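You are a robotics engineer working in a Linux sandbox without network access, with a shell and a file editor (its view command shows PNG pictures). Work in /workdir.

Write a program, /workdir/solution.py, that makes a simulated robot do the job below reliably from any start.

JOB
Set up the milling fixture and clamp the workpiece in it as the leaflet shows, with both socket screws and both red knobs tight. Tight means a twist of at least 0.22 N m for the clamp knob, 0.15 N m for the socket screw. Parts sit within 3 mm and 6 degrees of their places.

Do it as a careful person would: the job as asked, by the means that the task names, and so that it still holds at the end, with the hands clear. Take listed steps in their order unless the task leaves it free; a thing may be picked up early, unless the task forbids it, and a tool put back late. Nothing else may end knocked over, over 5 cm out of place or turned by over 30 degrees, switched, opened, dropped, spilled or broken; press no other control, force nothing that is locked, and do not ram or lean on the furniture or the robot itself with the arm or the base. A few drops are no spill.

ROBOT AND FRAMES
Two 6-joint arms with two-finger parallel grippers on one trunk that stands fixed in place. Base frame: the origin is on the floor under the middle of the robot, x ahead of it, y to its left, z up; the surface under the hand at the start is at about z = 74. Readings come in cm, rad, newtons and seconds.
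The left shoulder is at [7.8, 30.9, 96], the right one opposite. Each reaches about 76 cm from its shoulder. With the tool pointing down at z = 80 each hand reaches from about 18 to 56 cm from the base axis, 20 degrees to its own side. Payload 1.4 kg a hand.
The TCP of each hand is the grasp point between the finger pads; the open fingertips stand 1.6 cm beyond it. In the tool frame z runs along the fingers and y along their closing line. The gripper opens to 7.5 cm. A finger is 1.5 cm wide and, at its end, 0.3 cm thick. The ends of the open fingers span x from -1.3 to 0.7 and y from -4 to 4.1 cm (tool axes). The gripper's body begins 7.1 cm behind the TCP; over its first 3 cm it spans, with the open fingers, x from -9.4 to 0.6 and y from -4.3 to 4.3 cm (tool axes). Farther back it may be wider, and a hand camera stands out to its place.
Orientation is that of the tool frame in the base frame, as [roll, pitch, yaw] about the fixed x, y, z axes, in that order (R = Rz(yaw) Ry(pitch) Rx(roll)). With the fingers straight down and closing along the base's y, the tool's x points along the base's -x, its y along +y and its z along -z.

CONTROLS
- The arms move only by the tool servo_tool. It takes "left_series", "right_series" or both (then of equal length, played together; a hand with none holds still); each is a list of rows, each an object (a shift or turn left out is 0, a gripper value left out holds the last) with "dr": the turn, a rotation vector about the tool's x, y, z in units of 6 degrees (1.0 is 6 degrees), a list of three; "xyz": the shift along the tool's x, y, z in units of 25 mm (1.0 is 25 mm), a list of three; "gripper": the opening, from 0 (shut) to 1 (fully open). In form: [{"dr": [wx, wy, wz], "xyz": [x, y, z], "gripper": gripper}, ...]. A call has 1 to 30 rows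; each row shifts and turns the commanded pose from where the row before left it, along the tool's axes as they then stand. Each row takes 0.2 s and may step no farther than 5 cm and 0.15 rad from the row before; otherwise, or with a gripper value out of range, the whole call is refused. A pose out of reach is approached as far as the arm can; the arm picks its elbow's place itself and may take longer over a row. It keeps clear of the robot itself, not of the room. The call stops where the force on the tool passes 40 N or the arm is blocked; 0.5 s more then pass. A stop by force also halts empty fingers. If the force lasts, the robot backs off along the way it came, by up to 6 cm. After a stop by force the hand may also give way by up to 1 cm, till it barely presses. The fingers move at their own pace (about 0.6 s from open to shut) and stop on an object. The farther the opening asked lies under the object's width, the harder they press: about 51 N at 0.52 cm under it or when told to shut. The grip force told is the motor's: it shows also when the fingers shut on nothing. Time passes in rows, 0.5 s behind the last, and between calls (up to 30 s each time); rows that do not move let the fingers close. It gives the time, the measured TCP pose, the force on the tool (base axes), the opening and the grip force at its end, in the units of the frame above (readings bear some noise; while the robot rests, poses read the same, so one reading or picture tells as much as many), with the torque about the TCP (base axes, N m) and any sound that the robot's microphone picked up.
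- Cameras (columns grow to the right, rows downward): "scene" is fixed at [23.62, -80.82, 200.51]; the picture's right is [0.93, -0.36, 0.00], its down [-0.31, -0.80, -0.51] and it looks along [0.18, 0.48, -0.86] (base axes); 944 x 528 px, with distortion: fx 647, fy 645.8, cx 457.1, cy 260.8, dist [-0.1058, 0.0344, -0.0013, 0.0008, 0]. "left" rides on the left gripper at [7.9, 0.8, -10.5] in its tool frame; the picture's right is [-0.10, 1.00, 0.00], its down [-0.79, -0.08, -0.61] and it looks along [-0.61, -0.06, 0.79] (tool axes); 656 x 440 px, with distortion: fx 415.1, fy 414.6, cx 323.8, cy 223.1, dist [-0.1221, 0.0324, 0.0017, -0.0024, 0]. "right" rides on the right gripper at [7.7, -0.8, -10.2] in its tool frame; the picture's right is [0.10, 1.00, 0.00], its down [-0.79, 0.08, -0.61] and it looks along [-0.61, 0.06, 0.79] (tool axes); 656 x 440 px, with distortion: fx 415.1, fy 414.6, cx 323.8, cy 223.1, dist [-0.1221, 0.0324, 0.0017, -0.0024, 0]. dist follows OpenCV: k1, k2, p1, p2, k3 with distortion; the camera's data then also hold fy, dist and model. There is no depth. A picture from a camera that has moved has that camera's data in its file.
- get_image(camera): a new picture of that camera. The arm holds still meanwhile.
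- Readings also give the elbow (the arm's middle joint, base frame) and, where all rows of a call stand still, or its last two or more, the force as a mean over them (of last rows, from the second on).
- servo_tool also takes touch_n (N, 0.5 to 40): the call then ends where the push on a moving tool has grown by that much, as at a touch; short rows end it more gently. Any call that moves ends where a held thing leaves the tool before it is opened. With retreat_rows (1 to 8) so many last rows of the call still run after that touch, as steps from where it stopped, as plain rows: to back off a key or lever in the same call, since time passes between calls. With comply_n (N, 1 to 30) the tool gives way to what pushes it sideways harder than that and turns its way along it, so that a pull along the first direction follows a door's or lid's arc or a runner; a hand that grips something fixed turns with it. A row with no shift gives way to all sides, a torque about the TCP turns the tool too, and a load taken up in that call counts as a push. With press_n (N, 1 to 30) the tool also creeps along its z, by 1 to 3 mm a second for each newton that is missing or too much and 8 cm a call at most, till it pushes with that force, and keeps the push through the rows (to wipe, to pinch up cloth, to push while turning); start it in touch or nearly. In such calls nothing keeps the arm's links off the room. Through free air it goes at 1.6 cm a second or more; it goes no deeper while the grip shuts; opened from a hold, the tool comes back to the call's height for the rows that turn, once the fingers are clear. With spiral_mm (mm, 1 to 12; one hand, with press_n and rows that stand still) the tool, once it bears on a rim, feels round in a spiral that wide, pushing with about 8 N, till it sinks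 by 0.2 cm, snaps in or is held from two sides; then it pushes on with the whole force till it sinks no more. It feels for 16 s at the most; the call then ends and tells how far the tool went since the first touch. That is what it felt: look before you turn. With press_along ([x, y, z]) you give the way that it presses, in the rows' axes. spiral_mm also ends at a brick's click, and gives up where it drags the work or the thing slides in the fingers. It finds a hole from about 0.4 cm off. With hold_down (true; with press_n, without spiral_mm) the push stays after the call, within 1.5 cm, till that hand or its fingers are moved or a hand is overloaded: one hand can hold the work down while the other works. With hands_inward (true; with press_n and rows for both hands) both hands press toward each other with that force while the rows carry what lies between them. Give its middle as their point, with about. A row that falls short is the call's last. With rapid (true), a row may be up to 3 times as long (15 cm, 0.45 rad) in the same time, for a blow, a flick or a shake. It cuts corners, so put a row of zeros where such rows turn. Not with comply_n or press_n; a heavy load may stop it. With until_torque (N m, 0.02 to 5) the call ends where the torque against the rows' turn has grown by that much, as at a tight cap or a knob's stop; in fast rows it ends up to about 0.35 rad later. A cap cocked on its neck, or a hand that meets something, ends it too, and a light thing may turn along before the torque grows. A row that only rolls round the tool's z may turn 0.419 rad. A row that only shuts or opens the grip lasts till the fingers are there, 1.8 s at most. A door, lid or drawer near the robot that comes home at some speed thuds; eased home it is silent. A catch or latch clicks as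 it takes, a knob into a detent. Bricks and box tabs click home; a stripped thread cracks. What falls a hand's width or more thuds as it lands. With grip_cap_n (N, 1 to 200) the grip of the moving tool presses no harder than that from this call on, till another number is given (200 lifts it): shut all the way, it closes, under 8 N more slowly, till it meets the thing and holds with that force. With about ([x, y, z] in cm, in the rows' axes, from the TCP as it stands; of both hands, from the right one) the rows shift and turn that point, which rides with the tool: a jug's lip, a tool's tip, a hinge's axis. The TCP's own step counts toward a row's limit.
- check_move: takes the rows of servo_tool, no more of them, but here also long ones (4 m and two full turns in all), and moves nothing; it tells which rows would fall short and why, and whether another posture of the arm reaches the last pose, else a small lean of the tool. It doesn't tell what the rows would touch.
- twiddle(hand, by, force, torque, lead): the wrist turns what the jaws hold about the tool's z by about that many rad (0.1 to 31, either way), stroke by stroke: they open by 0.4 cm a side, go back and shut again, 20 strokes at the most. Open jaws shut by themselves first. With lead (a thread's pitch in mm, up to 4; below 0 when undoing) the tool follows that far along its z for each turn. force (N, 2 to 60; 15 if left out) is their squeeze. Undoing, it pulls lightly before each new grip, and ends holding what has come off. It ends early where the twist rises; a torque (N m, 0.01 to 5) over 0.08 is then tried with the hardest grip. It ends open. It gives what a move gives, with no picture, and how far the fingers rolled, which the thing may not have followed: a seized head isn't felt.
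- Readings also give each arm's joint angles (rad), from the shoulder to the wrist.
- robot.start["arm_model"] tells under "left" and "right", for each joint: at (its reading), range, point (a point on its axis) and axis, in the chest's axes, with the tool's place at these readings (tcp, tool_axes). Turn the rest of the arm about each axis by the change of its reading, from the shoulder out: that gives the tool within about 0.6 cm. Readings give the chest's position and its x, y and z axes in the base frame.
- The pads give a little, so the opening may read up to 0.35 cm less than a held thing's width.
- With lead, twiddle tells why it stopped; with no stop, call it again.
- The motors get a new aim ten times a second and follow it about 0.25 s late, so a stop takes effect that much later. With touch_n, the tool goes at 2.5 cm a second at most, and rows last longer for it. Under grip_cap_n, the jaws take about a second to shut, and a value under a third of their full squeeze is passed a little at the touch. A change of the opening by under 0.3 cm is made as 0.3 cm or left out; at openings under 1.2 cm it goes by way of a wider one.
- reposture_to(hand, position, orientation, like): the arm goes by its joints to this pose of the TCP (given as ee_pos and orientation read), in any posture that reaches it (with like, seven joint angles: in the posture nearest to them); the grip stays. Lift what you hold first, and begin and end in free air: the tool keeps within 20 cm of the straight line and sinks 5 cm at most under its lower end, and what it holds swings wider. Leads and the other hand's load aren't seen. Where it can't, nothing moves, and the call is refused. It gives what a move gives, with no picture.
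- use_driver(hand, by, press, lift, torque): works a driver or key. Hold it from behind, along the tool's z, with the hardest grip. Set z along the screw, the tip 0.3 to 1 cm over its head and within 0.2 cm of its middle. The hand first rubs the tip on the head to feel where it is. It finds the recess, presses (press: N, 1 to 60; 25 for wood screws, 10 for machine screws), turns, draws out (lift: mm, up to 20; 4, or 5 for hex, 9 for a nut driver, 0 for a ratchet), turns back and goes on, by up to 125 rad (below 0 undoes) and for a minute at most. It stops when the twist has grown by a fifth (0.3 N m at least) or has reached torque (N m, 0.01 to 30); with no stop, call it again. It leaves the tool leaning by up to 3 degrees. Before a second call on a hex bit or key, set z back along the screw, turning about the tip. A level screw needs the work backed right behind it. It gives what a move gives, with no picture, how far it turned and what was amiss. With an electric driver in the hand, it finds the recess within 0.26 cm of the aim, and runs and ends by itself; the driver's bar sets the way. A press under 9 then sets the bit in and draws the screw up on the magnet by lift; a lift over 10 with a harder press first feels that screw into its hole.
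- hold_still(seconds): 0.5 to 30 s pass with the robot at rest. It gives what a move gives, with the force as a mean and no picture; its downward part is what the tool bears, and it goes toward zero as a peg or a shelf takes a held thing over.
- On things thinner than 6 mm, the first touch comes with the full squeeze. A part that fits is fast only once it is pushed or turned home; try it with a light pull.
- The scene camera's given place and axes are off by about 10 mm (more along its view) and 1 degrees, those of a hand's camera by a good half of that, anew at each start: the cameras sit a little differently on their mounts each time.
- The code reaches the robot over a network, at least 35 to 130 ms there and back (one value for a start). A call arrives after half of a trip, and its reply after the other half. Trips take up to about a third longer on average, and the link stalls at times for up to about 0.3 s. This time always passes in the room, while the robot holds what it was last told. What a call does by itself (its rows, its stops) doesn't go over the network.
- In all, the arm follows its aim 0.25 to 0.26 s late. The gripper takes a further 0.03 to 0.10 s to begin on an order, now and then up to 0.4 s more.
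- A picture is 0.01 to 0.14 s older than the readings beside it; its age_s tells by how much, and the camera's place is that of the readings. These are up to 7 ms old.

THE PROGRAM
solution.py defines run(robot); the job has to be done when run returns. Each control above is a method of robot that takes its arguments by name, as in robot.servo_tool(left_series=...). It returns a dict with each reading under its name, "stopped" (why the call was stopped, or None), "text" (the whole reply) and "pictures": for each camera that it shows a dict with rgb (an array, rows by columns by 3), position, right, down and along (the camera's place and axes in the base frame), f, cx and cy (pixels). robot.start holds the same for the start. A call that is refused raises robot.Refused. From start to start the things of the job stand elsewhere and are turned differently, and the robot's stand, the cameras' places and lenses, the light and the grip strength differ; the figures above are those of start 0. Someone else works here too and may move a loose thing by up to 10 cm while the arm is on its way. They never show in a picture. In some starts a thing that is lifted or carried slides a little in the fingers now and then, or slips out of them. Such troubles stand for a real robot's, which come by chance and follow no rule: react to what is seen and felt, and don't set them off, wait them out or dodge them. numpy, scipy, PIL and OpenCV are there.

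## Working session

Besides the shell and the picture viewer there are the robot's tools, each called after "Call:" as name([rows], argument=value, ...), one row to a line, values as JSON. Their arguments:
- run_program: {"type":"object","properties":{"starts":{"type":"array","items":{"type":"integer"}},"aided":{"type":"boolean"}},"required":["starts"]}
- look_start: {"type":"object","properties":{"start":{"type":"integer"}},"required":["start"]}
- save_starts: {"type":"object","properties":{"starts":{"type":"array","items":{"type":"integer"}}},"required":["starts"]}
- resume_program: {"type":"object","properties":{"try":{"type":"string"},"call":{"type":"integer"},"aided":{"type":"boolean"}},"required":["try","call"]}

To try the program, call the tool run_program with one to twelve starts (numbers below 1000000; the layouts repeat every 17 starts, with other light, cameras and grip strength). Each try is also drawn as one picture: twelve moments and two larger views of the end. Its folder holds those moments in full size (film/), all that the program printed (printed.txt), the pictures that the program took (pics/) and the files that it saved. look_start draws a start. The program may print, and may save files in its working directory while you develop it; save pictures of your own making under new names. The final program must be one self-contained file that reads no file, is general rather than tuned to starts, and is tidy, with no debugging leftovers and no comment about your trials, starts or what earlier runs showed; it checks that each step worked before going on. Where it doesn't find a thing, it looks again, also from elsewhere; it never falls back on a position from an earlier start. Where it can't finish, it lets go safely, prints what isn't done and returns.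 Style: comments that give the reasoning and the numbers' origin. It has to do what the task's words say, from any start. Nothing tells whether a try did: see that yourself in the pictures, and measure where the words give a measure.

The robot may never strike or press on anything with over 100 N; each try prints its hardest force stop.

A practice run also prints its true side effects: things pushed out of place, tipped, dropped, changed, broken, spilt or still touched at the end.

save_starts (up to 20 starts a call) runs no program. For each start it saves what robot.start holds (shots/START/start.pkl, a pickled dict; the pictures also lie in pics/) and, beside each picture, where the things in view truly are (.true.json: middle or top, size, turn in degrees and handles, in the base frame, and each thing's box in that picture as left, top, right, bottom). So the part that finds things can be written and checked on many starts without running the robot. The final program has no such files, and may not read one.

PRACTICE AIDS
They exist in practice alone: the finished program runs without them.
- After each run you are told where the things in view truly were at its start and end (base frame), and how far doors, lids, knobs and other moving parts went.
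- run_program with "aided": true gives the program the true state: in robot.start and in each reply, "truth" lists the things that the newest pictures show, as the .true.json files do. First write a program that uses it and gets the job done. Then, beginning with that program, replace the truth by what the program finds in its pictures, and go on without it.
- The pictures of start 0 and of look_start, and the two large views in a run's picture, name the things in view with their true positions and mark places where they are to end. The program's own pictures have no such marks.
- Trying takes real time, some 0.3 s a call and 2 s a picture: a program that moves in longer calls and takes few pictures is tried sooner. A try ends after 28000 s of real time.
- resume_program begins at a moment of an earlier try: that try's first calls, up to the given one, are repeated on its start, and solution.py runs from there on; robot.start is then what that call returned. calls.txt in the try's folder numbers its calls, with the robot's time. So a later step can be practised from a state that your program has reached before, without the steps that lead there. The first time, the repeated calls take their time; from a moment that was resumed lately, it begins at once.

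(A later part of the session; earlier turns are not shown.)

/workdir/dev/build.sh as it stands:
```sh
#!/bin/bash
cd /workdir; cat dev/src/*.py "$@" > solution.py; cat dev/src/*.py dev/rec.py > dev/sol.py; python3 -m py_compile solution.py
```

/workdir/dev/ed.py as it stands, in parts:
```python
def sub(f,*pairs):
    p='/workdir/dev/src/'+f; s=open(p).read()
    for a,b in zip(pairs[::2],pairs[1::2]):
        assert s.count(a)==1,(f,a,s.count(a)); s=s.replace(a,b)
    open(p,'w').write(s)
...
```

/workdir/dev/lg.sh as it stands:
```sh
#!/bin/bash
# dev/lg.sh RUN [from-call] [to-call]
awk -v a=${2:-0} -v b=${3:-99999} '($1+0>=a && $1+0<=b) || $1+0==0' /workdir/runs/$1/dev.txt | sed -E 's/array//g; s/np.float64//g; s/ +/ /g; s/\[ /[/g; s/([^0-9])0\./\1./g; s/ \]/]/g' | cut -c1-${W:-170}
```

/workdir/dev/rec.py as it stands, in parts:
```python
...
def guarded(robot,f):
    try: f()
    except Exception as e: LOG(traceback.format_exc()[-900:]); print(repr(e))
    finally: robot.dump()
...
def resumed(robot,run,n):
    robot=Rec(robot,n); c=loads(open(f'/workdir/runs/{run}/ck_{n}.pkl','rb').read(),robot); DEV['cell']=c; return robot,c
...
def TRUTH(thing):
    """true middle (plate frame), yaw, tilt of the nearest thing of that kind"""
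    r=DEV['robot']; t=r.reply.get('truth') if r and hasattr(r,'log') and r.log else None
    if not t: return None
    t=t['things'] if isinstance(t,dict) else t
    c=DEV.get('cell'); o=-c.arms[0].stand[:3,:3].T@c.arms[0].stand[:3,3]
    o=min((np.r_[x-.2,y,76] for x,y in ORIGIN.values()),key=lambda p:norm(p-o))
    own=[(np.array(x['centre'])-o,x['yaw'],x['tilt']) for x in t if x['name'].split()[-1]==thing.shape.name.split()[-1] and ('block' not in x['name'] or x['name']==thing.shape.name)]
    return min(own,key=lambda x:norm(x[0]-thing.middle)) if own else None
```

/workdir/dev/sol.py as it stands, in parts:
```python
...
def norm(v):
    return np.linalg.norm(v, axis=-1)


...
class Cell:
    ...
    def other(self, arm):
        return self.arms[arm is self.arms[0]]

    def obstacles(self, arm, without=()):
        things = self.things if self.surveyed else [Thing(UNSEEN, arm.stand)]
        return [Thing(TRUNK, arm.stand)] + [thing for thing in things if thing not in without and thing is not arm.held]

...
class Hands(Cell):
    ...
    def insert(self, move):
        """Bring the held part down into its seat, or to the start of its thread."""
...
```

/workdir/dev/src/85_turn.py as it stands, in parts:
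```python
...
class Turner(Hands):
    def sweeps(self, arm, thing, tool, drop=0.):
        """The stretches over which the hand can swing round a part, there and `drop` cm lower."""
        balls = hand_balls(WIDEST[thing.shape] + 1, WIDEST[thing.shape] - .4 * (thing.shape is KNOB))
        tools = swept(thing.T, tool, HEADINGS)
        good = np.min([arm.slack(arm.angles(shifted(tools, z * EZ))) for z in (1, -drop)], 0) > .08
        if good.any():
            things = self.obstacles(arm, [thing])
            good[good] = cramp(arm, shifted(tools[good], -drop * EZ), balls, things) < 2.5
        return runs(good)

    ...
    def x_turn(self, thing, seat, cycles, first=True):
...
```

```bash
cd /workdir && cat dev/src/40_shapes.py dev/src/55_fit.py
```

```text
# --------------------------------------------------------------------------- shapes
# All sizes (cm) were measured on the things themselves. The plate, in its own frame:

POST_HOLES = np.array([[0, 10.8], [0, -10.8]])          # blue rings
PIN_HOLES = np.array([[1.5, 3.8], [-1.5, -3.8]])        # yellow rings
BUTTON_HOLES = np.array([[-1.5, 3.8], [1.5, -3.8]])     # black rings
BALL_HOLES = np.array([[6.6, -5.8]])                    # white ring
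TAPPED_HOLES = np.array([[6.6, 6.4], [6.6, 2.8]])
STUDS = np.array([[0, 7.8], [0, -7.8]])
HOLES = np.vstack([POST_HOLES, PIN_HOLES, BUTTON_HOLES, BALL_HOLES, TAPPED_HOLES])
PLATE_X, PLATE_Y = (-5, 9), (-13, 13)
RING_RADIUS, RING_HEIGHT = .87, .06
STUD_TOP = 6.3

# A finger, in the tool frame, is a plate: straight on the camera's side, slanting on the other.
FINGER = np.array([[1.6, -.7, .3],          # z, its edge away from the camera, thickness
                   [-1, -3.2, .6],
                   [-5, -7.3, 1.9],
                   [-7.1, -9.4, 1.9]])
FINGER_EDGE = .7
FINGERTIPS = np.array([[.62, -3.9, 1.48], [.62, 3.9, 1.48]])    # the open fingers' corners


def level(xy, z=0.):
    xy = np.asarray(xy, float)
    return np.concatenate([xy, np.full(xy.shape[:-1] + (1,), z)], -1)


def circle(count):
    angle = np.arange(count) * 2 * np.pi / count
    return np.c_[np.cos(angle), np.sin(angle), 0 * angle]


def corners(x, y, z):
    return np.array(list(itertools.product(x, y, z)), float)


def hand_outline(opening):
    """Convex point clouds that cover what the hand camera sees of the hand."""
    clouds = [corners((-9.4, 1.3), (-6, 6), (-5.9, -9))]
    for side in (-1, 1):
        rings = [corners((back, FINGER_EDGE), side * (opening / 2 + np.array([0, thick])), [z])
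                 for z, back, thick in FINGER]
        clouds += [np.vstack(pair) for pair in zip(rings, rings[1:])]
    return clouds


def hand_balls(opening, shut=None):
    """Balls (x, y, z, radius) that fill the hand, its fingers anywhere from `shut` to `opening`.

    Those far from the fingertips are 0.6 cm too large: small turns move them more.
    """
    balls = []
    inner = opening if shut is None else shut
    for z in (1.45, 1, .5, 0, -.6, -1.3, -2.1, -3, -4, -5.2, -6.4):
        back, thick = (np.interp(-z, -FINGER[:, 0], FINGER[:, k]) for k in (1, 2))
        r = thick / 2
        for x in np.linspace(back + r, FINGER_EDGE - r, int((FINGER_EDGE - back) / (.45 + 1.2 * r)) + 2):
            for y in np.linspace(inner, opening, int((opening - inner) / (1.2 + 2 * r) + .9) + 1) / 2 + r:
                balls += [[x, y, z, r], [x, -y, z, r]]
    balls += [[*p, 2.1] for p in corners(np.linspace(-7.9, -.8, 4), np.linspace(-4, 4, 5), [-8.6])]
    balls += [[-4.4, 0, z, 4.6] for z in (-13, -16.6)]                      # motor and wrist
    balls += [[*(p @ turn(1, rad(37.6)) + [8.6, 0, -11.4]), 1] for p in corners((-.8, .8), (-1.4, 0, 1.4), (-.8, .8))]   # camera
    balls += [[x, 0, -12.5, 2] for x in (1.5, 4, 6.5)]                      # its stalk
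    return np.array(balls)


class Piece:
    """A convex piece of a thing, with its faces' planes and points along its edges."""

    def __init__(self, colour, points, turned=False):
        self.colour, self.points, self.turned = colour, np.asarray(points, float), turned
        low, high = self.points.min(0), self.points.max(0)
        self.middle, self.half = (low + high) / 2, (high - low) / 2
        hull = ConvexHull(self.points)
        self.planes = np.unique(hull.equations.round(6), axis=0)
        # Each row of `edges`: a point, the edge's direction and length there, its two faces' normals.
        edges = []
        for face, corner in np.argwhere(hull.neighbors > np.arange(len(hull.neighbors))[:, None]):
            normals = hull.equations[[face, hull.neighbors[face, corner]], :3]
            if normals[0] @ normals[1] < .9999:
                a, b = self.points[np.delete(hull.simplices[face], corner)]
                count = min(int(norm(b - a) / .2) + 1, 40)
                edges += [np.r_[a + (b - a) * (k + .5) / count, (b - a) / count, normals.ravel()] for k in range(count)]
        self.edges = np.array(edges)

    def distance(self, X):
        """Distance of points from the box or cylinder round the piece; below 0 inside."""
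        if self.colour == "paper":
            return (X @ self.planes[:, :3].T + self.planes[:, 3]).max(-1)
        d = abs(X - self.middle)
        if self.turned:
            d = np.stack([np.hypot(d[..., 0], d[..., 1]), d[..., 2]], -1) - self.half[::2]
        else:
            d = d - self.half
        return norm(np.maximum(d, 0)) + np.minimum(d.max(-1), 0)

    def hides(self, eye, X):
        """Whether the piece lies between the eye and each point."""
        height = self.planes[:, :3] @ eye + self.planes[:, 3] + .02
        slope = (X - eye) @ self.planes[:, :3].T
        with np.errstate(divide="ignore", invalid="ignore"):
            crossing = -height / slope
        enters = np.where(slope < 0, crossing, 0).max(1, initial=0)
        return enters < np.where(slope >= 0, crossing, 1).min(1, initial=1)


def turned(colour, *profile, at=(0, 0)):
    """A piece from its (radius, height) pairs."""
    return Piece(colour, np.vstack([r * circle(24) + [*at, z] for r, z in profile]), True)


def block(colour, x, y, z):
    return Piece(colour, corners(x, y, z))


def box(colour, length, width, height):
    return block(colour, (-length / 2, length / 2), (-width / 2, width / 2), (0, height))


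class Shape:
    """A kind of thing, the right way up, with the origin in the middle of its underside.

    `holes` are (x, y, radius), right through. `folds` is how many turned copies look the
    same; 0 for a round thing. `rests` are the (roll, pitch) in degrees at which it can lie.
    """

    def __init__(self, name, pieces, holes=(), folds=1, rests=(), colour=None):
        self.name, self.pieces, self.holes, self.folds = name, pieces, holes, folds
        self.rests = [turn(1, rad(pitch)) @ turn(0, rad(roll)) for roll, pitch in ((0, 0), *rests)]
        self.colour = colour or pieces[-1].colour
        self.points = np.vstack([piece.points for piece in pieces])
        self.middle = (self.points.min(0) + self.points.max(0)) / 2
        self.radius = norm(self.points - self.middle).max()
        self.height = self.points[:, 2].max()
        ring = circle(20)
        rims = [np.c_[[x, y, z] + r * ring, np.cross(EZ, ring) * r * np.pi / 10, np.tile(np.r_[up, up], (20, 1))]
                for x, y, r in holes for z, up in ((self.height, EZ), (0, -EZ))]
        # Bare steel mirrors the table and hardly shows: beside a coloured piece its edges count half.
        faint = lambda piece: np.repeat([1, .5 if piece.colour == "steel" != self.colour else 1, 1, 1], 3)
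        self.edges = np.vstack([piece.edges * faint(piece) for piece in pieces] + rims)
        # Some points all over its outside, for the clearance when it is carried.
        self.skin = self.edges[np.unique(np.round(self.edges[:, :3] / .7), axis=0, return_index=True)[1], :3]

    def resting(self, R, place):
        """The pose with the axes R whose middle is over `place` and whose lowest point is at its height."""
        T = pose(place - R @ self.middle, R)
        return shifted(T, EZ * (place[2] - apply(T, self.points)[:, 2].min()))

    def attitudes(self, step=10, rests=None):
        """The different ways it can lie, every so many degrees."""
        for rest in rests or self.rests:
            span = 360 if abs(rest[2, 2]) < .99 else 360 / self.folds if self.folds else 1
            yield from turn(2, rad(np.arange(0, span, step))) @ rest

    def outline(self, eye):
        """The edges that show from a point: outlines, creases over 35 degrees and holes' rims."""
        X, first, second = self.edges[:, :3], self.edges[:, 6:9], self.edges[:, 9:]
        a, b = ((eye - X) * first).sum(1) > 0, ((eye - X) * second).sum(1) > 0
        bend = (first * second).sum(1)
        edges = self.edges[(a != b) | (a & ((bend < .82) | (bend > .9999)))]
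        for piece in self.pieces if len(self.pieces) > 1 else ():
            edges = edges[~piece.hides(eye, edges[:, :3])]
        return edges


class Thing:
    def __init__(self, shape, T):
        self.shape, self.T = shape, T

    @property
    def middle(self):
        return apply(self.T, [self.shape.middle])[0]

    def distance(self, X):
        X = apply(inv(self.T), X)
        return np.min([piece.distance(X) for piece in self.shape.pieces], axis=0)

    def hides(self, eye, X):
        eye, X = apply(inv(self.T), [eye])[0], apply(inv(self.T), X)
        return np.any([piece.hides(eye, X) for piece in self.shape.pieces], axis=0)


def peg(name, colour, top, *more):
    """The pins, buttons, posts and the ball all have the same shank and the same collar."""
    return Shape(name, [turned("steel", (.42, 0), (.5, .08), (.5, 1.2)), turned(colour, (.8, 1.2), (.8, top)), *more],
                 folds=0, rests=[(0, 90)] + [(0, 180)] * (not more), colour=colour)


BUTTON = peg("rest button", "black", 2.4)
POST = peg("heel post", "blue", 4.2)
PIN = peg("shoulder pin", "yellow", 2.4, turned("yellow", (.49, 2.4), (.49, 3.3), (.42, 3.6), (.27, 3.9)))
BALL = peg("tooling ball", "steel", 2.4, turned("steel", (.3, 2.4), (.3, 3.1)),
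           turned("steel", *[(.6 * np.sin(a), 3.6 - .6 * np.cos(a)) for a in np.linspace(.4, 2.95, 7)]))
SCREW = Shape("socket screw", [turned("black", (.27, 0), (.39, .12), (.39, 2.2)), turned("black", (.65, 2.2), (.65, 3))],
              folds=0, rests=[(0, 81), (0, 180)])
WASHER = Shape("washer", [turned("yellow", (1.1, 0), (1.1, .8))], [(0, 0, .47)], folds=0)
LOBES = circle(48) * (1.65 + .15 * np.cos(np.arange(48) * np.pi / 4))[:, None]
KNOB = Shape("clamp knob", [turned("steel", (.9, 0), (.9, 1.1)),
                            Piece("red", np.vstack([size * LOBES + z * EZ for size, z in
                                                    ((.92, 1.1), (1, 1.23), (1, 2.2), (.9, 2.4))]), True)],
             folds=6, rests=[(0, 180), (90, 0)])
# A convex piece spans the hollows between the lobes; no edge is to be seen there.
KNOB.edges = KNOB.edges[(np.cos(6 * np.arctan2(*KNOB.edges[:, 1::-1].T)) > -.1) | (norm(KNOB.edges[:, :2]) < 1)]
BLOCK = Shape("setting block", [box("yellow", 6, 2.4, 1.6)], [(-1.8, 0, .5), (1.8, 0, .5)], folds=2, rests=[(90, 0)])
WORKPIECE = Shape("workpiece", [box("steel", 11.2, 5.6, 1.8)], [(0, 0, 1.5), (3.8, -1.5, .55), (-3.8, 1.5, .55)], folds=2)
STRAP = Shape("strap clamp", [Piece("black", np.vstack([corners((-4.1, 3.5), (-1.2, 1.2), (0, .6)),     # nose at +x
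                                                        corners((-4.1, 2.3), (-1.2, 1.2), [1.2])]))],
              [(0, 0, .53)], rests=[(180, 0), (90, 0), (-90, 0)])

# Things that are only in the way.
PLUG_BLOCK = Shape("plug block", [box("wood", 18, 8.8, 2)], folds=2)
KEY_BLOCK = Shape("key block", [box("wood", 17, 5, 3)], folds=2)
KEY = Shape("hex key", [turned("steel", (.35, 0), (.35, 8.2)), block("yellow", (-3.6, 3.6), (-.9, .9), (8.2, 10))], folds=2)
LEAFLET = Shape("leaflet", [Piece("paper", np.vstack([corners((0, 20), (-21.5, 21.5), [0]),     # from its foot
                                                      corners((12, 14), (-21.5, 21.5), [27])]))])
PLATE = Shape("plate", [block("plate", PLATE_X, PLATE_Y, (TABLE, 0)),
                        block("plate", PLATE_X, (-15, 15), (TABLE, TABLE + .6))])
STUD = Shape("stud", [turned("steel", (.4, 0), (.4, STUD_TOP - .1), (.3, STUD_TOP))])
TRUNK = Shape("trunk", [block("black", (-15, 14), (-44, 44), (0, 91)),      # in the base frame
                        block("black", (-15, 6), (-7, 7), (0, 170))])
HAND = Shape("hand", [block("black", (-9.4, 1), (-6, 6), (-21, 1.6)), block("black", (0, 10), (-2, 2), (-14, -10))])
# Until it has been looked at, all up to 14 cm over the table or over 62 cm ahead counts as taken.
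UNSEEN = Shape("unseen", [block("black", (18, 120), (-120, 120), (0, 88)),
                          block("black", (62, 120), (-120, 120), (0, 170))])


# --------------------------------------------------------------------------- fitting a shape to pictures

def shown_edges(picture, thing, others=()):
    """The thing's edges that a picture should show: points, pixels, normals and lengths (px)."""
    camera = picture.camera
    edges = thing.shape.outline(apply(inv(thing.T), [camera[:3, 3]])[0])
    X, seen = apply(thing.T, edges[:, :3]), inv(camera) @ thing.T
    at = picture.pixels(apply(seen, edges[:, :3]))
    step = picture.pixels(apply(seen, edges[:, :3] + edges[:, 3:6])) - at
    shown = sample(picture.open, at, cv2.INTER_NEAREST) > 0
    for other in others:
        shown &= ~other.hides(camera[:3, 3], X)
    return X[shown], at[shown], unit(step[shown])[:, ::-1] * [-1, 1], norm(step[shown])


def in_front(picture, thing, others):
    """Those of the other things that may hide some of a thing."""
    sight = np.linspace(thing.middle, picture.camera[:3, 3], 25)
    return [other for other in others if other is not thing and other.distance(sight).min() < thing.shape.radius + .5]


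def edge_field(image, table):
    """Two layers: the edges' doubled direction, at full length where they are clear."""
    dx, dy = (cv2.Sobel(image, cv2.CV_32F, *order, scale=1 / 8) for order in ((1, 0), (0, 1)))
    xx, yy, xy = (dx * dx).sum(2), (dy * dy).sum(2), (dx * dy).sum(2)
    return (np.dstack([xx - yy, 2 * xy]) / (xx + yy + (.045 * table.mean()) ** 2)[..., None]).astype(np.float32)


def doubled(normals):
    return np.stack([normals[..., 0] ** 2 - normals[..., 1] ** 2, 2 * normals[..., 0] * normals[..., 1]], -1)


def features(patch, colour):
    """Three layers: the edge field and the colour's mask."""
    table = patch.view.arm.table
    inner = cv2.erode(patch.open.view(np.uint8), np.ones((3, 3), np.uint8))
    # Shadows pass for black too, so that colour counts the more the darker it is.
    worth = np.clip(1.6 - 3.5 * (patch.image / table).mean(2), 0, 1) if colour == "black" else 1.
    layers = np.dstack([edge_field(cv2.GaussianBlur(patch.image, (0, 0), .7), table),
                        np.where(coloured(patch.image, table, colour), worth, -1)])
    return (layers * inner[..., None]).astype(np.float32)


def likeness(patch, layers, thing, reach, others=()):
    """How well the picture fits the thing (1 at best), for each shift of up to `reach` pixels."""
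    _, at, normals, length = shown_edges(patch, thing, others)
    template = np.zeros_like(layers)
    column, row = np.round(at).astype(int).T
    np.add.at(template[..., :2], (row, column), doubled(normals) * length[:, None] * .5 / (length.sum() + 10))
    seen = inv(patch.camera) @ thing.T
    own = patch.paint([apply(seen, piece.points) for piece in thing.shape.pieces if piece.colour == thing.shape.colour])
    whole = patch.covered([thing])
    around = cv2.dilate(own, np.ones((7, 7), np.uint8)) > cv2.dilate(own, np.ones((3, 3), np.uint8))
    inside = own > patch.paint([apply(seen, [x, y, thing.shape.height] + r * circle(12)) for x, y, r in thing.shape.holes])
    clear = patch.covered(others) == 0
    for mask, sign in ((inside & clear, 1), (around & clear & (whole == 0), -1)):
        template[..., 2] += mask * (sign * .25 / (mask.sum() + 5))
    return cv2.matchTemplate(layers, np.ascontiguousarray(template[reach:-reach, reach:-reach]), cv2.TM_CCORR)


def best_match(views, shape, poses, reach, others=(), plane=np.eye(3), slop=.25):
    """Which of the poses, shifted by up to `reach` cm in a plane, fits the views best.

    The poses lie near one another. The views may disagree by `slop` cm. Gives the score and the thing.
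    """
    step = shape.radius / 16
    things = [Thing(shape, T) for T in poses]
    frame = pose(np.mean([thing.middle for thing in things], 0), plane)
    pixels, spread = int(reach / step) + 1, np.ones((2 * int(slop / step + .5) + 1,) * 2, np.uint8)
    scores = 0
    for view in views:
        steepness = max(unit(view.camera[:3, 3] - frame[:3, 3]) @ plane[:, 2], .5)
        patch = Patch(view, frame, reach + 1.3 * shape.radius / steepness, step)
        layers, hiding = features(patch, shape.colour), in_front(view, things[0], others)
        maps = [likeness(patch, layers, thing, pixels, hiding) for thing in things]
        scores = scores + np.array([.9 * cv2.dilate(m, spread) + .1 * cv2.GaussianBlur(m, (0, 0), 2) for m in maps])
    which, row, column = np.unravel_index(scores.argmax(), scores.shape)
    return scores.max() / len(views), Thing(shape, shifted(poses[which], plane @ [column - pixels, pixels - row, 0] * step))


def facing(view, place):
    """Axes whose z points from a place to the camera."""
    z = unit(view.camera[:3, 3] - place)
    x = unit(np.cross(z, view.camera[:3, 1]))
    return np.c_[x, np.cross(z, x), z]


def fit_edges(picture, thing, freedom, reaches, others=()):
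    """Move a thing until its edges lie on those in a picture.

    The columns of `freedom` (6 x n) are the nudges about its middle that it is likely to need.
    Gives the share of its edges that agree.
    """
    start, pivot, amounts = thing.T, thing.middle, np.zeros(freedom.shape[1])
    camera = picture.camera
    for reach in reaches:
        X, at, normals, length = shown_edges(picture, thing, others)
        if len(X) < 8:
            return 0
        offset, height = find_edges(picture.image, at, normals, np.zeros((len(X), 3)), reach)
        weight = np.minimum(length / 6, 1) * np.clip(height / 10 - .4, 0, 1) / (1 + (offset * 2 / reach) ** 2) ** 2 * 9 / reach ** 2
        J = edge_rows(picture, camera, X, normals, thing.middle) @ freedom
        amounts = amounts + np.linalg.solve(J.T * weight @ J + np.eye(len(amounts)), J.T @ (weight * offset) - amounts)
        nudge = freedom @ amounts
        thing.T = shifted(about(pivot, rot(nudge[3:])) @ start, nudge[:3])
    return length @ ((abs(offset) < .9) & (height > 7)) / length.sum()


def refine(view, thing, freedom, others=()):
    """Fit a thing that `best_match` has placed; gives the share of its edges that agree."""
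    coarse = max(thing.shape.radius / 8 * view.focal[0] / norm(view.camera[:3, 3] - thing.middle), 5)
    return fit_edges(view, thing, freedom, np.r_[np.geomspace(coarse, 2, 10).round(), 2, 2], in_front(view, thing, others))


def register(view, marks, others, near):
    """Mend a close view's pose on the plate and on `marks`, things whose places are exact.

    Edges count the more the closer they are to the point `near`. Tells whether it worked.
    """
    camera = view.camera
    eye = camera[:3, 3]
    edges = [(PLATE_EDGES, None)]
    for mark in marks:
        own = mark.shape.outline(apply(inv(mark.T), [eye])[0])
        edges.append((np.c_[apply(mark.T, own[:, :3]), unit(own[:, 3:6]) @ mark.T[:3, :3].T, 0 * own[:, :3]], mark))
    edges = np.vstack([own[~np.any([other.hides(eye, own[:, :3] + slack) for other in (*marks, *others)
                                    if other is not mark for slack in .12 * circle(4)], axis=0)] for own, mark in edges])
    edges = edges[view.shows(edges[:, :3]) & (edges[:, 2] > -.05)]
    # First the shift across the line of sight is searched for, as the calibration may be 5 mm off here.
    X, steps = apply(inv(camera), edges[:, :3]), np.arange(-.6, .61, .04)
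    normals = unit(view.project(edges[:, :3] + .01 * edges[:, 3:6]) - view.pixels(X))[:, ::-1] * [-1, 1]
    shifts = corners(steps, steps, (-.3, 0, .3)) @ (camera[:3, :3].T @ facing(view, near)).T
    field = cv2.GaussianBlur(edge_field(view.image, view.arm.table) * view.open[..., None], (0, 0), 1)
    weight = 1 / (1 + (norm(edges[:, :3] - near) / 8) ** 2)
    score = (sample(field, view.pixels(X - shifts[:, None])) * doubled(normals)).sum(2) @ weight
    shift = shifts[(score * (1 - .3 * norm(shifts) ** 2)).argmax()]
    camera, information, good, share = fit_camera(view, camera @ pose(shift), edges, (4, 4, 3, 3, 2, 2), .12)
    if good > 25 and share > .3:
        view.mend = camera @ inv(view.camera) @ view.mend
        view.arm.shift = near - apply(inv(view.mend), [near])[0]
    return good, share


ON_TABLE = np.diag([.6, .6, .15, .02, .02, .12])        # how far a resting thing's fit may yet move


def recognise(view, thing, reach, heights, others):
    """The best fits of a thing: about as it is thought to lie, and in each way that it can lie within `reach` cm.

    Gives (quality, thing) pairs, best first; the quality is the mean of the match and of the
    share of edges that agree.
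    """
    shape, plane, fits = thing.shape, facing(view, thing.middle), []
    searches = [([thing.T], .5)] + [([shape.resting(R, level(thing.middle[:2], z)) for R in shape.attitudes(rests=[rest])], reach)
                                    for rest, z in itertools.product(shape.rests, heights)]
    for poses, reach in searches:
        score, seen = best_match([view], shape, poses, reach, others, plane, 0)
        # It was shifted across the line of sight; along that line it gets back to its height.
        sight = seen.middle - view.camera[:3, 3]
        seen.T = shifted(seen.T, sight * np.clip((poses[0][2, 3] - seen.T[2, 3]) / min(sight[2], -1), -.3, .3))
        if score > .2:
            turns = rad([-10, -5, 0, 5, 10] if shape.folds or abs(seen.T[2, 2]) < .9 else [0])
            score, seen = best_match([view], shape, [about(seen.middle, R) @ seen.T for R in turn(2, turns)], .3, others, plane, 0)
            score += refine(view, seen, ON_TABLE, others)
        fits.append((score / 2, seen))
    return sorted(fits, key=lambda fit: -fit[0])


def fit_in_hand(view, shape, grasp, others=()):
    """Where a part sits between the fingers; the pads leave it only their own plane to move in.

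    Gives the share of its edges that agree, and its pose in the tool frame.
    """
    tool = view.tool
    x, y, z = tool[:3, :3].T
    pivot = tool[:3, 3] + z
    across = np.cross(y, unit(pivot - view.camera[:3, 3]))
    field = cv2.GaussianBlur(edge_field(view.image, view.arm.table) * view.open[..., None], (0, 0), 1)
    freedom = np.zeros((6, 5))
    freedom[:3, :3], freedom[3:, 3], freedom[3:, 4] = np.c_[.15 * x, .03 * y, .15 * z], .05 * y, .005 * z
    steps, fits = np.arange(-.8, .81, .04), []
    for angle in rad(np.arange(-30, 31, 5)):
        thing = Thing(shape, about(pivot, rot(y * angle)) @ tool @ grasp)
        X, _, normals, length = shown_edges(view, thing, others)
        found = (sample(field, view.project(X + steps[:, None, None] * across)) * doubled(normals)).sum(2)
        score = found @ length / (length.sum() + 10) * (1 - .4 * abs(steps))
        thing.T = shifted(thing.T, steps[score.argmax()] * across)
        fits.append((score.max() * (1 - .5 * abs(angle)), angle, thing))
    rated = []
    for _, angle, thing in sorted(fits, key=lambda fit: -fit[0] - (abs(fit[1]) < .01))[:4]:
        share = fit_edges(view, thing, freedom, (5, 4, 4, 3, 3, 2, 2, 2), others)
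        change = gap(thing.T, tool @ grasp)
        rated.append((share - .3 * norm(change[3:]) - .05 * norm(change[:3]), share, inv(tool) @ thing.T))
    return max(rated, key=lambda fit: fit[0])[1:]
```

```bash
cd /workdir && cat dev/src/30_view.py dev/src/60_find.py; W=200 dev/lg.sh 022_start13 | tail -75
```

```text
# --------------------------------------------------------------------------- pictures

GAMMA = 2.2


def camera_pose(shot):
    axes = np.array([shot["right"], shot["down"], shot["along"]], float).T
    return pose(shot["position"], rot(rotvec(axes)))


class Picture:
    """A pinhole picture. It has `camera`, `focal`, `middle`, `size`, `image` and `open`."""

    def pixels(self, X):
        """Pixels of points in the camera's frame."""
        return X[..., :2] / np.maximum(X[..., 2:], .5) * self.focal + self.middle

    def project(self, X):
        return self.pixels(apply(inv(self.camera), X))

    def rays(self, pixels):
        """Directions in the camera's frame."""
        flat = (np.asarray(pixels, float) - self.middle) / self.focal
        return np.concatenate([flat, np.ones(flat.shape[:-1] + (1,))], -1)

    def on_level(self, pixels, z):
        """Where the pixels' rays meet the height z."""
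        C = self.camera
        d = self.rays(pixels) @ C[:3, :3].T
        return C[:3, 3] + d * ((z - C[2, 3]) / np.minimum(d[..., 2:], -1e-3))

    def shows(self, X):
        return sample(self.open, self.project(X), cv2.INTER_NEAREST) > 0

    def paint(self, clouds, grow=0):
        """A mask of the outlines of convex point clouds, given in the camera's frame."""
        mask = np.zeros(self.size[::-1], np.uint8)
        for X in clouds:
            if X[:, 2].max() > 1:
                hull = cv2.convexHull(np.round(self.pixels(X) * 8).astype(np.int32))
                cv2.fillConvexPoly(mask, hull, 1, shift=3)
                if grow:
                    cv2.polylines(mask, [hull], True, 1, 2 * grow + 1, shift=3)
        return mask

    def covered(self, things, grow=0):
        seen = inv(self.camera)
        return self.paint([apply(seen @ thing.T, piece.points) for thing in things for piece in thing.shape.pieces], grow)


class View(Picture):
    """A hand camera's picture, freed of distortion, with the arm's state at that time."""

    BORDER = np.array([36, 24])     # room for the corners, which the undistortion draws out

    def __init__(self, arm, shot):
        self.arm, self.links, self.opening = arm, arm.links(), arm.opening
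        self.mend = pose(arm.shift)     # what the calibration misses here
        self.focal = np.array([shot["f"], shot["fy"]])
        self.middle = np.array([shot["cx"], shot["cy"]]) + self.BORDER
        self.size = np.array(shot["rgb"].shape[1::-1]) + 2 * self.BORDER
        lens = lambda c: np.array([[shot["f"], 0, c[0]], [0, shot["fy"], c[1]], [0, 0, 1]])
        maps = cv2.initUndistortRectifyMap(lens(self.middle - self.BORDER), np.array(shot["dist"], float),
                                           None, lens(self.middle), tuple(self.size), cv2.CV_32FC1)
        rgb = np.ascontiguousarray(shot["rgb"], np.uint8)
        self.rgb = cv2.remap(rgb, *maps, cv2.INTER_CUBIC, borderMode=cv2.BORDER_REPLICATE)
        self.inside = cv2.remap(np.ones(rgb.shape[:2], np.uint8), *maps, cv2.INTER_NEAREST) > 0

    @property
    def tool(self):
        return self.mend @ self.arm.stand @ self.arm.chain.tool(self.arm.true(self.links))

    @property
    def camera(self):
        return self.tool @ self.arm.eye

    def free(self, grow):
        """The pixels that the hand itself doesn't cover."""
        return self.inside & (self.paint([apply(inv(self.arm.eye), X) for X in hand_outline(self.opening)], grow) == 0)

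    def open(self):
        return self.free(4)

    def image(self):
        return cv2.GaussianBlur(self.rgb.astype(np.float32) ** GAMMA, (0, 0), .7) ** (1 / GAMMA)


class Patch(Picture):
    """A view redrawn on the xy plane of a frame, `half` cm to each side, `step` cm a pixel."""

    def __init__(self, view, frame, half, step):
        self.view, self.frame, self.step = view, frame, step
        camera = view.camera
        eye = apply(inv(frame), [camera[:3, 3]])[0]
        self.camera = pose(camera[:3, 3], frame[:3, :3] * [1, -1, -1])
        self.size = 2 * np.ceil(np.broadcast_to(half, 2) / step).astype(int) + 1
        self.focal, self.middle = eye[2] / step, (self.size - 1) / 2 + eye[:2] * [1, -1] / step
        ends = np.array([[0, 0], [1, 0], [1, 1], [0, 1]], np.float32) * self.size
        seen = self.rays(ends) @ self.camera[:3, :3].T @ camera[:3, :3]
        square = (seen * np.r_[view.focal, 1] + seen[:, 2:] * np.r_[view.middle, 0])
        self.warp = np.linalg.lstsq(np.c_[ends, np.ones(4)], square, rcond=None)[0].T
        self.fine = int(np.clip(step * view.focal[0] / norm(eye) + .5, 1, 5))
        ahead = np.tensordot(self.warp[2, :2], np.meshgrid(*map(np.arange, self.size)), 1) + self.warp[2, 2] > 0
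        self.open = (self.redrawn(view.open) > .9) & ahead

    def redrawn(self, image):
        """Drawn finer first and then averaged, so that nothing thin is lost."""
        k = self.fine
        warp = self.warp @ [[1 / k, 0, .5 / k - .5], [0, 1 / k, .5 / k - .5], [0, 0, 1]]
        fine = cv2.warpPerspective(image.astype(np.float32, copy=False), warp, tuple(self.size * k),
                                   flags=cv2.INTER_LINEAR | cv2.WARP_INVERSE_MAP)
        return cv2.resize(fine, tuple(self.size), interpolation=cv2.INTER_AREA)

    def image(self):
        return self.redrawn(self.view.image)

    def place(self, column, row):
        return apply(self.frame, [level((np.array([column, row]) - (self.size - 1) / 2) * [1, -1] * self.step)])[0]


def sample(image, pixels, method=cv2.INTER_LINEAR):
    """The image's values at pixels (... x 2); 0 outside it."""
    flat = np.asarray(pixels, np.float32).reshape(-1, 2)
    wide = np.resize(flat, (len(flat) // 1024 + 1, 1024, 2))     # remap takes no longer rows
    values = cv2.remap(image.view(np.uint8) if image.dtype == bool else image, wide, None, method)
    return values.reshape(-1, *image.shape[2:])[:len(flat)].reshape(pixels.shape[:-1] + image.shape[2:])


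def coloured(image, table, colour):
    """The pixels of a colour. Judged against the table's, which takes out light and cast.

    The bounds lie between the clusters that the things form in log(R/G) and log(B/G).
    """
    shade = image / table + .03
    red, blue, light = np.log(shade[..., 0] / shade[..., 1]), np.log(shade[..., 2] / shade[..., 1]), shade.mean(-1)
    grey = (abs(red) < .3) & (abs(blue) < .3)
    return {"red": (red > .45) & (blue > -.35),
            "blue": (blue > .35) & (red < -.15),
            "yellow": (blue < -.62) & (red > .05),
            "wood": (blue > -.7) & (blue < -.17) & (red > .14) & (red < .6),
            "black": grey & (light < np.where(red + blue > .08, .7, .45)),
            "steel": grey & (red + blue > .07) & (light > .35),
            "table": (abs(red) < .04) & (abs(blue) < .05) & (light > .45)}[colour]


def find_edges(image, pixels, normals, contrast, reach):
    """Search along each normal for a clear step nearby; gives its offset (px) and its height.

    `contrast` weighs the channels of a step outward; where it is zero any step counts.
    """
    offsets = np.arange(-reach - 1, reach + 1.01, .5)
    along = normals[:, None, ::-1] * [1, -1]
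    across = pixels[:, None] + offsets[:, None] * normals[:, None]
    profile = sum(sample(image, across + k * along) ** GAMMA for k in (-1, 0, 1)) / 3
    # Only in linear light does a blurred edge stay in its place; the scale is kept as in the picture.
    profile /= GAMMA * (profile.mean(1, keepdims=True) + 500) ** (1 - 1 / GAMMA)
    slope = profile[:, 2:] - profile[:, :-2]
    step = np.where(contrast.any(1)[:, None], (slope * contrast[:, None]).sum(2), norm(slope))
    a, b, c = step[:, :-2], step[:, 1:-1], step[:, 2:]
    peaks = np.where((b >= a) & (b >= c) & (b > 0), b, 0)
    row, best = np.arange(len(step)), (peaks / (peaks + 25) * np.exp(-(offsets[2:-2] / reach) ** 2)).argmax(1)
    a, b, c = a[row, best], b[row, best], c[row, best]
    return offsets[best + 2] + .5 * np.clip(.5 * (a - c) / np.minimum(a - 2 * b + c, -1e-6), -1, 1), peaks[row, best]


def edge_rows(view, camera, X, normals, pivot):
    """How far points move along their picture normals (px) for a nudge about the pivot."""
    Y = apply(inv(camera), X)
    flat = normals * view.focal / Y[:, 2:]
    g = np.c_[flat, -(flat * Y[:, :2]).sum(1) / Y[:, 2]] @ camera[:3, :3].T
    return np.c_[g, np.cross(X - pivot, g)]


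# --------------------------------------------------------------------------- finding things on the table

TABLE_MIDDLE, TABLE_HALF = np.array([8., 0]), np.array([27.5, 65])      # the part of it that the arms reach
EXPECTED = {PLUG_BLOCK: 1, KEY_BLOCK: 1, KEY: 1, KNOB: 2, POST: 2, BLOCK: 1, PIN: 2, WASHER: 2,
            STRAP: 2, BUTTON: 2, SCREW: 2, WORKPIECE: 1, BALL: 1}


def table_colour(views):
    """The commonest colour where the table must be, beside the plate."""
    spots = corners(np.arange(-15, 20, 1.), np.r_[-60:-18, 18:60], [TABLE])
    return np.median(np.vstack([sample(view.image, view.project(spots[view.shows(spots)])) for view in views]), axis=0)


def find_leaflet(views):
    """The leaflet's foot is a straight line with bare table before it and none behind."""
    frame = pose([32, 0, TABLE])
    patches = [Patch(view, frame, (24, 55), .5) for view in views]
    seen = sum(patch.open for patch in patches)
    bare = sum(patch.open & coloured(patch.image, patch.view.arm.table, "table") for patch in patches)
    table = np.where(seen > 0, np.where(bare > .3 * seen, 1, -1), 0).astype(np.float32)
    behind, before = corners((.5, 2, 4, 6), np.arange(-20, 21), [0]), corners((-.7, -1.5, -3), np.arange(-20, 21), [0])
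    beside = corners((0, 1, 2, 3), (-24, -23, -22, 22, 23, 24), [0])
    T = pose(corners(np.arange(16, 44, .5), np.arange(-24, 25, 1.5), [TABLE])[:, None], turn(2, rad(np.arange(-40, 41, 2))))
    value = lambda X: sample(table, (apply(T, X) - frame[:3, 3])[..., :2] * [2, -2] + (patches[0].size - 1) / 2).sum(-1)
    score = value(before) + value(beside) - value(behind)
    return Thing(LEAFLET, T[np.unravel_index(score.argmax(), score.shape)])


def candidates(views, colour, known, middle, half, heights):
    """Places where most views show the colour and no known thing accounts for it; largest first."""
    loose = [(coloured(view.image, view.arm.table, colour) & view.open, view.covered(known, 4) == 0) for view in views]
    loose = [(cv2.dilate(cv2.morphologyEx((mask & clear).view(np.uint8), cv2.MORPH_OPEN, np.ones((3, 3), np.uint8)),
                         np.ones((5, 5), np.uint8)), clear) for mask, clear in loose]
    found = []
    for z in heights:
        votes = voters = 0
        for view, (mask, clear) in zip(views, loose):
            patch = Patch(view, pose(level(middle, z)), half, .25)
            patch.fine = 1
            weight = patch.open * patch.redrawn(clear) / norm(view.camera[:3, 3] - patch.on_level(
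                np.dstack(np.meshgrid(*map(np.arange, patch.size))), z)) ** 2
            votes, voters = votes + weight * patch.redrawn(mask), voters + weight
        _, _, stats, middles = cv2.connectedComponentsWithStats((votes > .6 * voters + 1e-4).view(np.uint8))
        found += [(area / 16, patch.place(*at)) for area, at in zip(stats[1:, 4], middles[1:]) if area > 5]
    kept = []
    for area, place in sorted(found, key=lambda x: -x[0]):
        if all(norm((place - other)[:2]) > 1 + .4 * np.sqrt(size) for size, other in kept):
            kept.append((area, place))
    return kept


def best_views(views, place, radius, known, count=3):
    """The nearest views that show all round a place."""
    X = place + np.vstack([radius * circle(8), radius / 2 * circle(4), [[0, 0, 0], EZ]])
    rated = []
    for view in views:
        eye = view.camera[:3, 3]
        shown = view.shows(X)
        if shown.mean() > .4 and unit(eye - place)[2] > .4:
            for thing in known:
                shown &= ~thing.hides(eye, X) | (thing.distance(X) < 0)
            rated.append((shown.mean() ** 4 / norm(eye - place), view))
    rated.sort(key=lambda x: -x[0])
    return [view for rating, view in rated[:count] if rating > .3 * rated[0][0]]


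def support(place, known):
    """The heights at which something over a place may rest."""
    heights = {TABLE}
    for thing in known:
        for piece in thing.shape.pieces:
            if not piece.turned and thing.T[2, 2] > .99 and thing.shape is not LEAFLET:
                top = thing.T[2, 3] + piece.points[:, 2].max()
                if piece.distance(apply(inv(thing.T), [np.r_[place[:2], top - .1]]))[0] < .9:
                    heights.add(round(top, 1))
    return sorted(heights)


def identify(views, shapes, place, area, known):
    """The best fit of each shape that could be what is seen at a place; the best one first."""
    fits = []
    for shape in shapes:
        own = best_views(views, place, shape.radius * .8, known)
        if own and .025 < area / shape.radius ** 2 < 8:
            heights = [TABLE + .5] if shape is KEY else support(place, known) if shape.radius < 6 else [TABLE]
            poses = [shape.resting(R, level(place[:2], z)) for R in shape.attitudes() for z in heights]
            fits.append(best_match(own, shape, poses, .6 + .5 * shape.radius, known))
    return sorted(fits, key=lambda fit: -fit[0])


def survey(views, known, middle, half):
    """The things that are still missing, as far as the views show them in a part of the table.

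    The large and the bright are taken first, and explain their pixels.
    """
    missing = {shape: count - sum(thing.shape is shape for thing in known) for shape, count in EXPECTED.items()}
    known, found = list(known), []
    for colour in ("wood", "red", "blue", "yellow", "black", "steel"):
        shapes = [shape for shape in EXPECTED if shape.colour == colour and missing[shape] > 0]
        heights = (TABLE + .6, TABLE + 1.9, TABLE + 3) + (TABLE + 9.6,) * (KEY in shapes)
        for area, place in candidates(views, colour, known, middle, half, heights) if shapes else ():
            if all(thing.distance(place[None])[0] > .2 for _, thing in found):
                fits = identify(views, [shape for shape in shapes if (shape is KEY) == (place[2] > 5)], place, area, known)
                if fits and fits[0][0] > (.33 if colour == "steel" else .4):
                    found.append(fits[0])
                    known.append(fits[0][1])
    found.sort(key=lambda fit: -fit[0])
    LOG('survey', [(t.shape.name[-6:], round(float(x), 2), t.middle.round(1)) for x, t in found])
    return [thing for shape, count in missing.items() for thing in [thing for _, thing in found if thing.shape is shape][:count]]


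 216 417 take rest button right cost 2.8 r0 lean 29 q [.77 .77 .45] off [-.02 .18 .07] ERR[.08 .18 .07] y128 t0 #10
 223 428 grip miss [-.04 .12 -.06] opening 1.45
 228 438 hand .77 [.06 -.16 2.21] reg 231 .44 [.03 .05 -.15] at [-.23 -.04 1.26] ERR[.13 -.04 -.04] y52 t1 #11
 233 445 poise 5 [-. -.01] [-.2 .1 -.] 1.01
 234 447 probe [.04 -.01 -.52] [-.3 -2. 2.]
 235 449 down [.07 -.04 -.02] [-1.2 . 4.8]
 240 455 check .72 [-.09 .04 .05 .02 -.05 .] ERR[.01 .04 .05] y52 t0 #12
 240 455 == ck 240 heel post
 247 475 take heel post left cost 1.4 r0 lean 30 q [.77 .77 .52] off [.09 -.04 .04] ERR[.07 -.07 .04] y19 t0 #13
 253 485 grip miss [.03 .01 .14] opening 1.48
 258 494 hand .90 [.07 -.02 2.08] reg 128 .74 [.08 .02 -.08] at [-.06 .23 1.05] ERR[.15 -.15 -.05] y34 t0 #14
 259 496 poise 1 [.03 -.03] [.4 -.2 -.1] .60
 260 498 probe [.03 .01 -.55] [-1. -.8 .1]
 261 500 down [.03 -. -.04] [-1.2 1.5 5.4]
 266 506 check .83 [. .09 .06 .04 -.03 .] ERR[.1 .09 .06] y34 t0 #15
 266 506 == ck 266 heel post
 274 527 take heel post right cost 2.0 r0 lean 29 q [.81 .81 .78] off [-.01 .06 .12] ERR[.05 .02 .12] y-6 t0 #16
 280 536 grip miss [.03 -.06 -.01] opening 1.48
 285 547 hand .87 [-.08 .03 1.38] reg 164 .72 [.01 .02 -.16] at [-.34 -.14 1.11] ERR[.09 .02 .01] y84 t1 #17
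 293 557 poise 8 [-.05 .02] [.2 .5 -.1] .95
 295 558 hand .94 [.01 -.01 .09] reg 137 .60 [.04 .04 -.19] at [.43 .18 .89] ERR[.09 .05 -.01] y84 t2 #18
 299 564 poise 4 [.05 .02] [.2 .4 -.1] .94
 300 566 probe [.03 .02 -.15] [-.9 1.4 2.8]
 301 569 probe [.04 -.03 -.65] [-.4 .3 .9]
 302 571 down [.09 -.09 .01] [-.7 -1. 6.6]
 307 576 check .67 [.01 -.11 .05 -.12 . .] ERR[.11 -.11 .05] y84 t0 #19
 307 576 == ck 307 workpiece
 313 593 take workpiece left cost 1.4 r0 lean 24 q [.67 .67] off [.01 -.03 -.02] ERR[-.05 -.03 -.02] y-148 t0 #20
 317 600 grip miss [-.04 .02 -.1] opening 5.57
 322 612 hand .46 [.14 .28 .23] reg 79 .66 [.03 -.02 -.09] at [-.32 .21 .9] ERR[.09 .09 .1] y90 t1 #21
 337 630 poise 15 [-.03 .04] [.6 .9 .] .61
 338 633 probe [-.01 .16 -1.32] [-1.1 -.2 2.4]
 339 634 down [.03 .13 .13] [-3.1 2.8 5.7]
 344 640 check .84 [-.01 -.16 -.16 -.74 -.08 .43] ERR[.09 -.15 -.16] y90 t0 #22
 344 640 == ck 344 strap clamp
 349 648 take strap clamp left cost 1.6 r0 lean 12 q [.73 .73 .66] off [-.04 -.07 -.01] ERR[.05 .1 -.01] y60 t0 #23
 354 656 grip miss [.04 -.04 .11] opening 2.38
 359 665 hand .82 [.03 .02 .76] reg 227 .76 [.05 -.03 -.1] at [-.03 .11 1.32] ERR[.08 -.09 -.08] y90 t0 #24
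 371 680 poise 12 [.05 -.04] [.1 -.4 .1] .56
 372 682 probe [-.06 -.06 -1.1] [-.5 1.3 -1.1]
 373 684 down [-.06 -.07 -.13] [.9 -.6 8.2]
 378 690 check .85 [-.04 .13 .16 .03 .01 .14] ERR[.05 .23 .16] y90 t0 #25
 378 690 == ck 378 strap clamp
 384 706 take strap clamp right cost 1.9 r0 lean 6 q [.73 .73 .72] off [-.13 .18 .6] ERR[-.01 -.18 .6] y-72 t0 #26
 391 716 grip miss [.05 -.12 .21] opening 2.35
 396 728 hand .85 [.01 .2 -3.49] reg 64 .70 [-.05 .1 -.01] at [-.37 -.06 .57] ERR[.04 .09 .19] y-90 t4 #27
 403 737 poise 7 [.03 .01] [.2 .2 -.2] .50
 405 738 hand .83 [-.01 .02 -.34] reg 61 .64 [-.04 .08 -.02] at [.25 -.07 .39] ERR[.04 .03 .09] y-90 t1 #28
 409 743 poise 4 [.05 -.] [. .3 -.3] .54
 410 745 probe [-.09 .2 -.72] [-.5 1.2 -1.4]
 411 748 down [-.1 .23 .56] [-1. -1. 6.4]
 412 751 down [-.04 .25 .6] [-1.8 -1.2 7.]
 413 754 down [-.02 .3 .6] [-1.7 -.9 7.2]
 414 757 down [-.07 .4 .48] [-.6 -1.6 8.2]
 419 764 check .92 [-. .16 .22 -.01 .01 -1.02] ERR[.09 -.04 .22] y-91 t0 #29
 419 764 == ck 419 washer
 424 774 take washer right cost 5.4 r0 lean 18 q [.79 .79] off [.12 -.2 .06] ERR[.15 -.24 .06] y156 t0 #30
 428 781 grip miss [-.08 .04 -.07] opening 2.03
 433 792 hand .71 [.04 -.16 1.3] reg 86 .52 [.06 .08 .04] at [.03 .05 2.02] ERR[.24 .16 .12] y-98 t1 #31
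 438 798 poise 5 [.03 .03] [-. .4 .] .85
 439 801 probe [.1 .09 -1.12] [-1.5 -1.1 .4]
 440 802 down [.06 .14 .06] [.1 -.3 8.7]
 445 808 check .76 [.01 .1 .1 .04 -.09 .] ERR[.21 .1 .1] y-97 t0 #32
 445 808 == ck 445 washer
 445 808 Traceback (most recent call last):
 File "solution.py", line 2231, in guarded
 try: f()
 ~^^
 File "solution.py", line 2255, in job
 c.fill(seat)
 ~~~~~~^^^^^^
 File "solution.py", line 2121, in fill
 raise Trouble(f"the {shape.name} is out of reach")
<run_path>.Trouble: the washer is out of reach
```

```bash
cd /workdir && cat dev/ed.py && python3 - <<'E'
import sys; sys.path.insert(0,'dev')
from ed import *
sub('85_turn.py','''            things = self.obstacles(arm, [thing])
''','''            things = [other for other in self.obstacles(arm) if other.shape is not thing.shape or norm((other.T - thing.T)[:2, 3]) > 1]
''')
E
sed -i 's/np.r_\[x-.2,y,76\]/np.r_[x-.3,y,76]/' dev/rec.py
cat > dev/e11.py <<'E'
def run(robot):
    robot,c=resumed(robot,'022_start4',216)
    def job():
        seat=c.seats[1]
        c.x_turn(seat.part,seat,30)
    guarded(robot,job)
E
dev/build.sh dev/rec.py dev/e11.py; ls runs | tail -8; cat runs/022_start4/calls.txt | sed -n '210,218p' | cut -c1-150
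```

```text
def sub(f,*pairs):
    p='/workdir/dev/src/'+f; s=open(p).read()
    for a,b in zip(pairs[::2],pairs[1::2]):
        assert s.count(a)==1,(f,a,s.count(a)); s=s.replace(a,b)
    open(p,'w').write(s)
def cut(f,a,b,new):
    p='/workdir/dev/src/'+f; s=open(p).read()
    i=s.index(a); j=s.index(b,i+1) if b else len(s); open(p,'w').write(s[:i]+new+s[j:])
018_start4
019_start4
020_start4
021_start4
022_start0
022_start13
022_start4
022_start5
210 369.8 s servo_tool
211 370.9 s servo_tool
212 371.9 s servo_tool
213 374.1 s servo_tool
214 377.5 s servo_tool
215 379.0 s hold_still
216 379.0 s get_image
```

Call:
resume_program(try="022_start4", call=216, aided=true)

```text
start 4: the program ran to its end; ended at 1287 s after 413 calls; force stops 0; side effects: none; picture: runs/023_start4/film.png
truly, at the start (base frame, cm): rest button middle [61.3, 13.2, 75.2], turned 100.0 degrees; shoulder pin middle [33.3, 5.3, 75.9], turned 175.0 degrees; shoulder pin middle [52.3, 21.8, 75.9], turned -83.0 degrees; heel post middle [29.3, 5.6, 76.1], turned 91.0 degrees; heel post middle [24.0, 4.1, 76.1], turned -130.0 degrees; tooling ball middle [26.4, 0.5, 76.1], turned 107.0 degrees; aluminum workpiece middle [51.4, 12.2, 74.9], turned -47.0 degrees; strap clamp middle [26.7, -8.2, 74.6], turned -78.0 degrees; thick washer middle [58.9, -23.0, 74.4], turned -52.0 degrees; strap clamp middle [37.0, -62.4, 74.6], turned 28.0 degrees; thick washer middle [42.5, -39.0, 74.4], turned 105.0 degrees; setting block middle [44.0, -29.3, 74.8], turned 10.0 degrees; clamp knob middle [30.2, -47.4, 75.2], turned 160.0 degrees; clamp knob middle [27.7, -23.8, 75.2], turned 19.0 degrees; socket screw middle [46.0, -53.1, 74.5], turned -29.0 degrees; socket screw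 middle [32.9, -28.4, 74.5], turned -140.0 degrees
truly, at the end (base frame, cm): rest button middle [61.3, 13.2, 75.2], turned 100.0 degrees; rest button middle [24.0, 21.3, 75.2], turned 17.0 degrees; shoulder pin middle [33.3, 5.3, 75.9], turned 175.0 degrees; shoulder pin middle [52.3, 21.8, 75.9], turned -83.0 degrees; heel post middle [29.3, 5.6, 76.1], turned 91.0 degrees; heel post middle [24.0, 4.1, 76.1], turned -130.0 degrees; tooling ball middle [26.4, 0.5, 76.1], turned 107.0 degrees; aluminum workpiece middle [51.4, 12.2, 74.9], turned -47.0 degrees; strap clamp middle [26.7, -8.2, 74.6], turned -78.0 degrees; thick washer middle [58.9, -23.0, 74.4], turned -52.0 degrees; strap clamp middle [37.0, -62.4, 74.6], turned 28.0 degrees; thick washer middle [42.5, -39.0, 74.4], turned 105.0 degrees; setting block middle [46.8, -4.4, 76.8], turned 27.0 degrees; clamp knob middle [30.2, -47.4, 75.2], turned 160.0 degrees; clamp knob middle [27.7, -23.8, 75.2], turned 19.0 degrees; socket screw middle [48.3, -3.6, 76.9], turned -117.0 degrees
```

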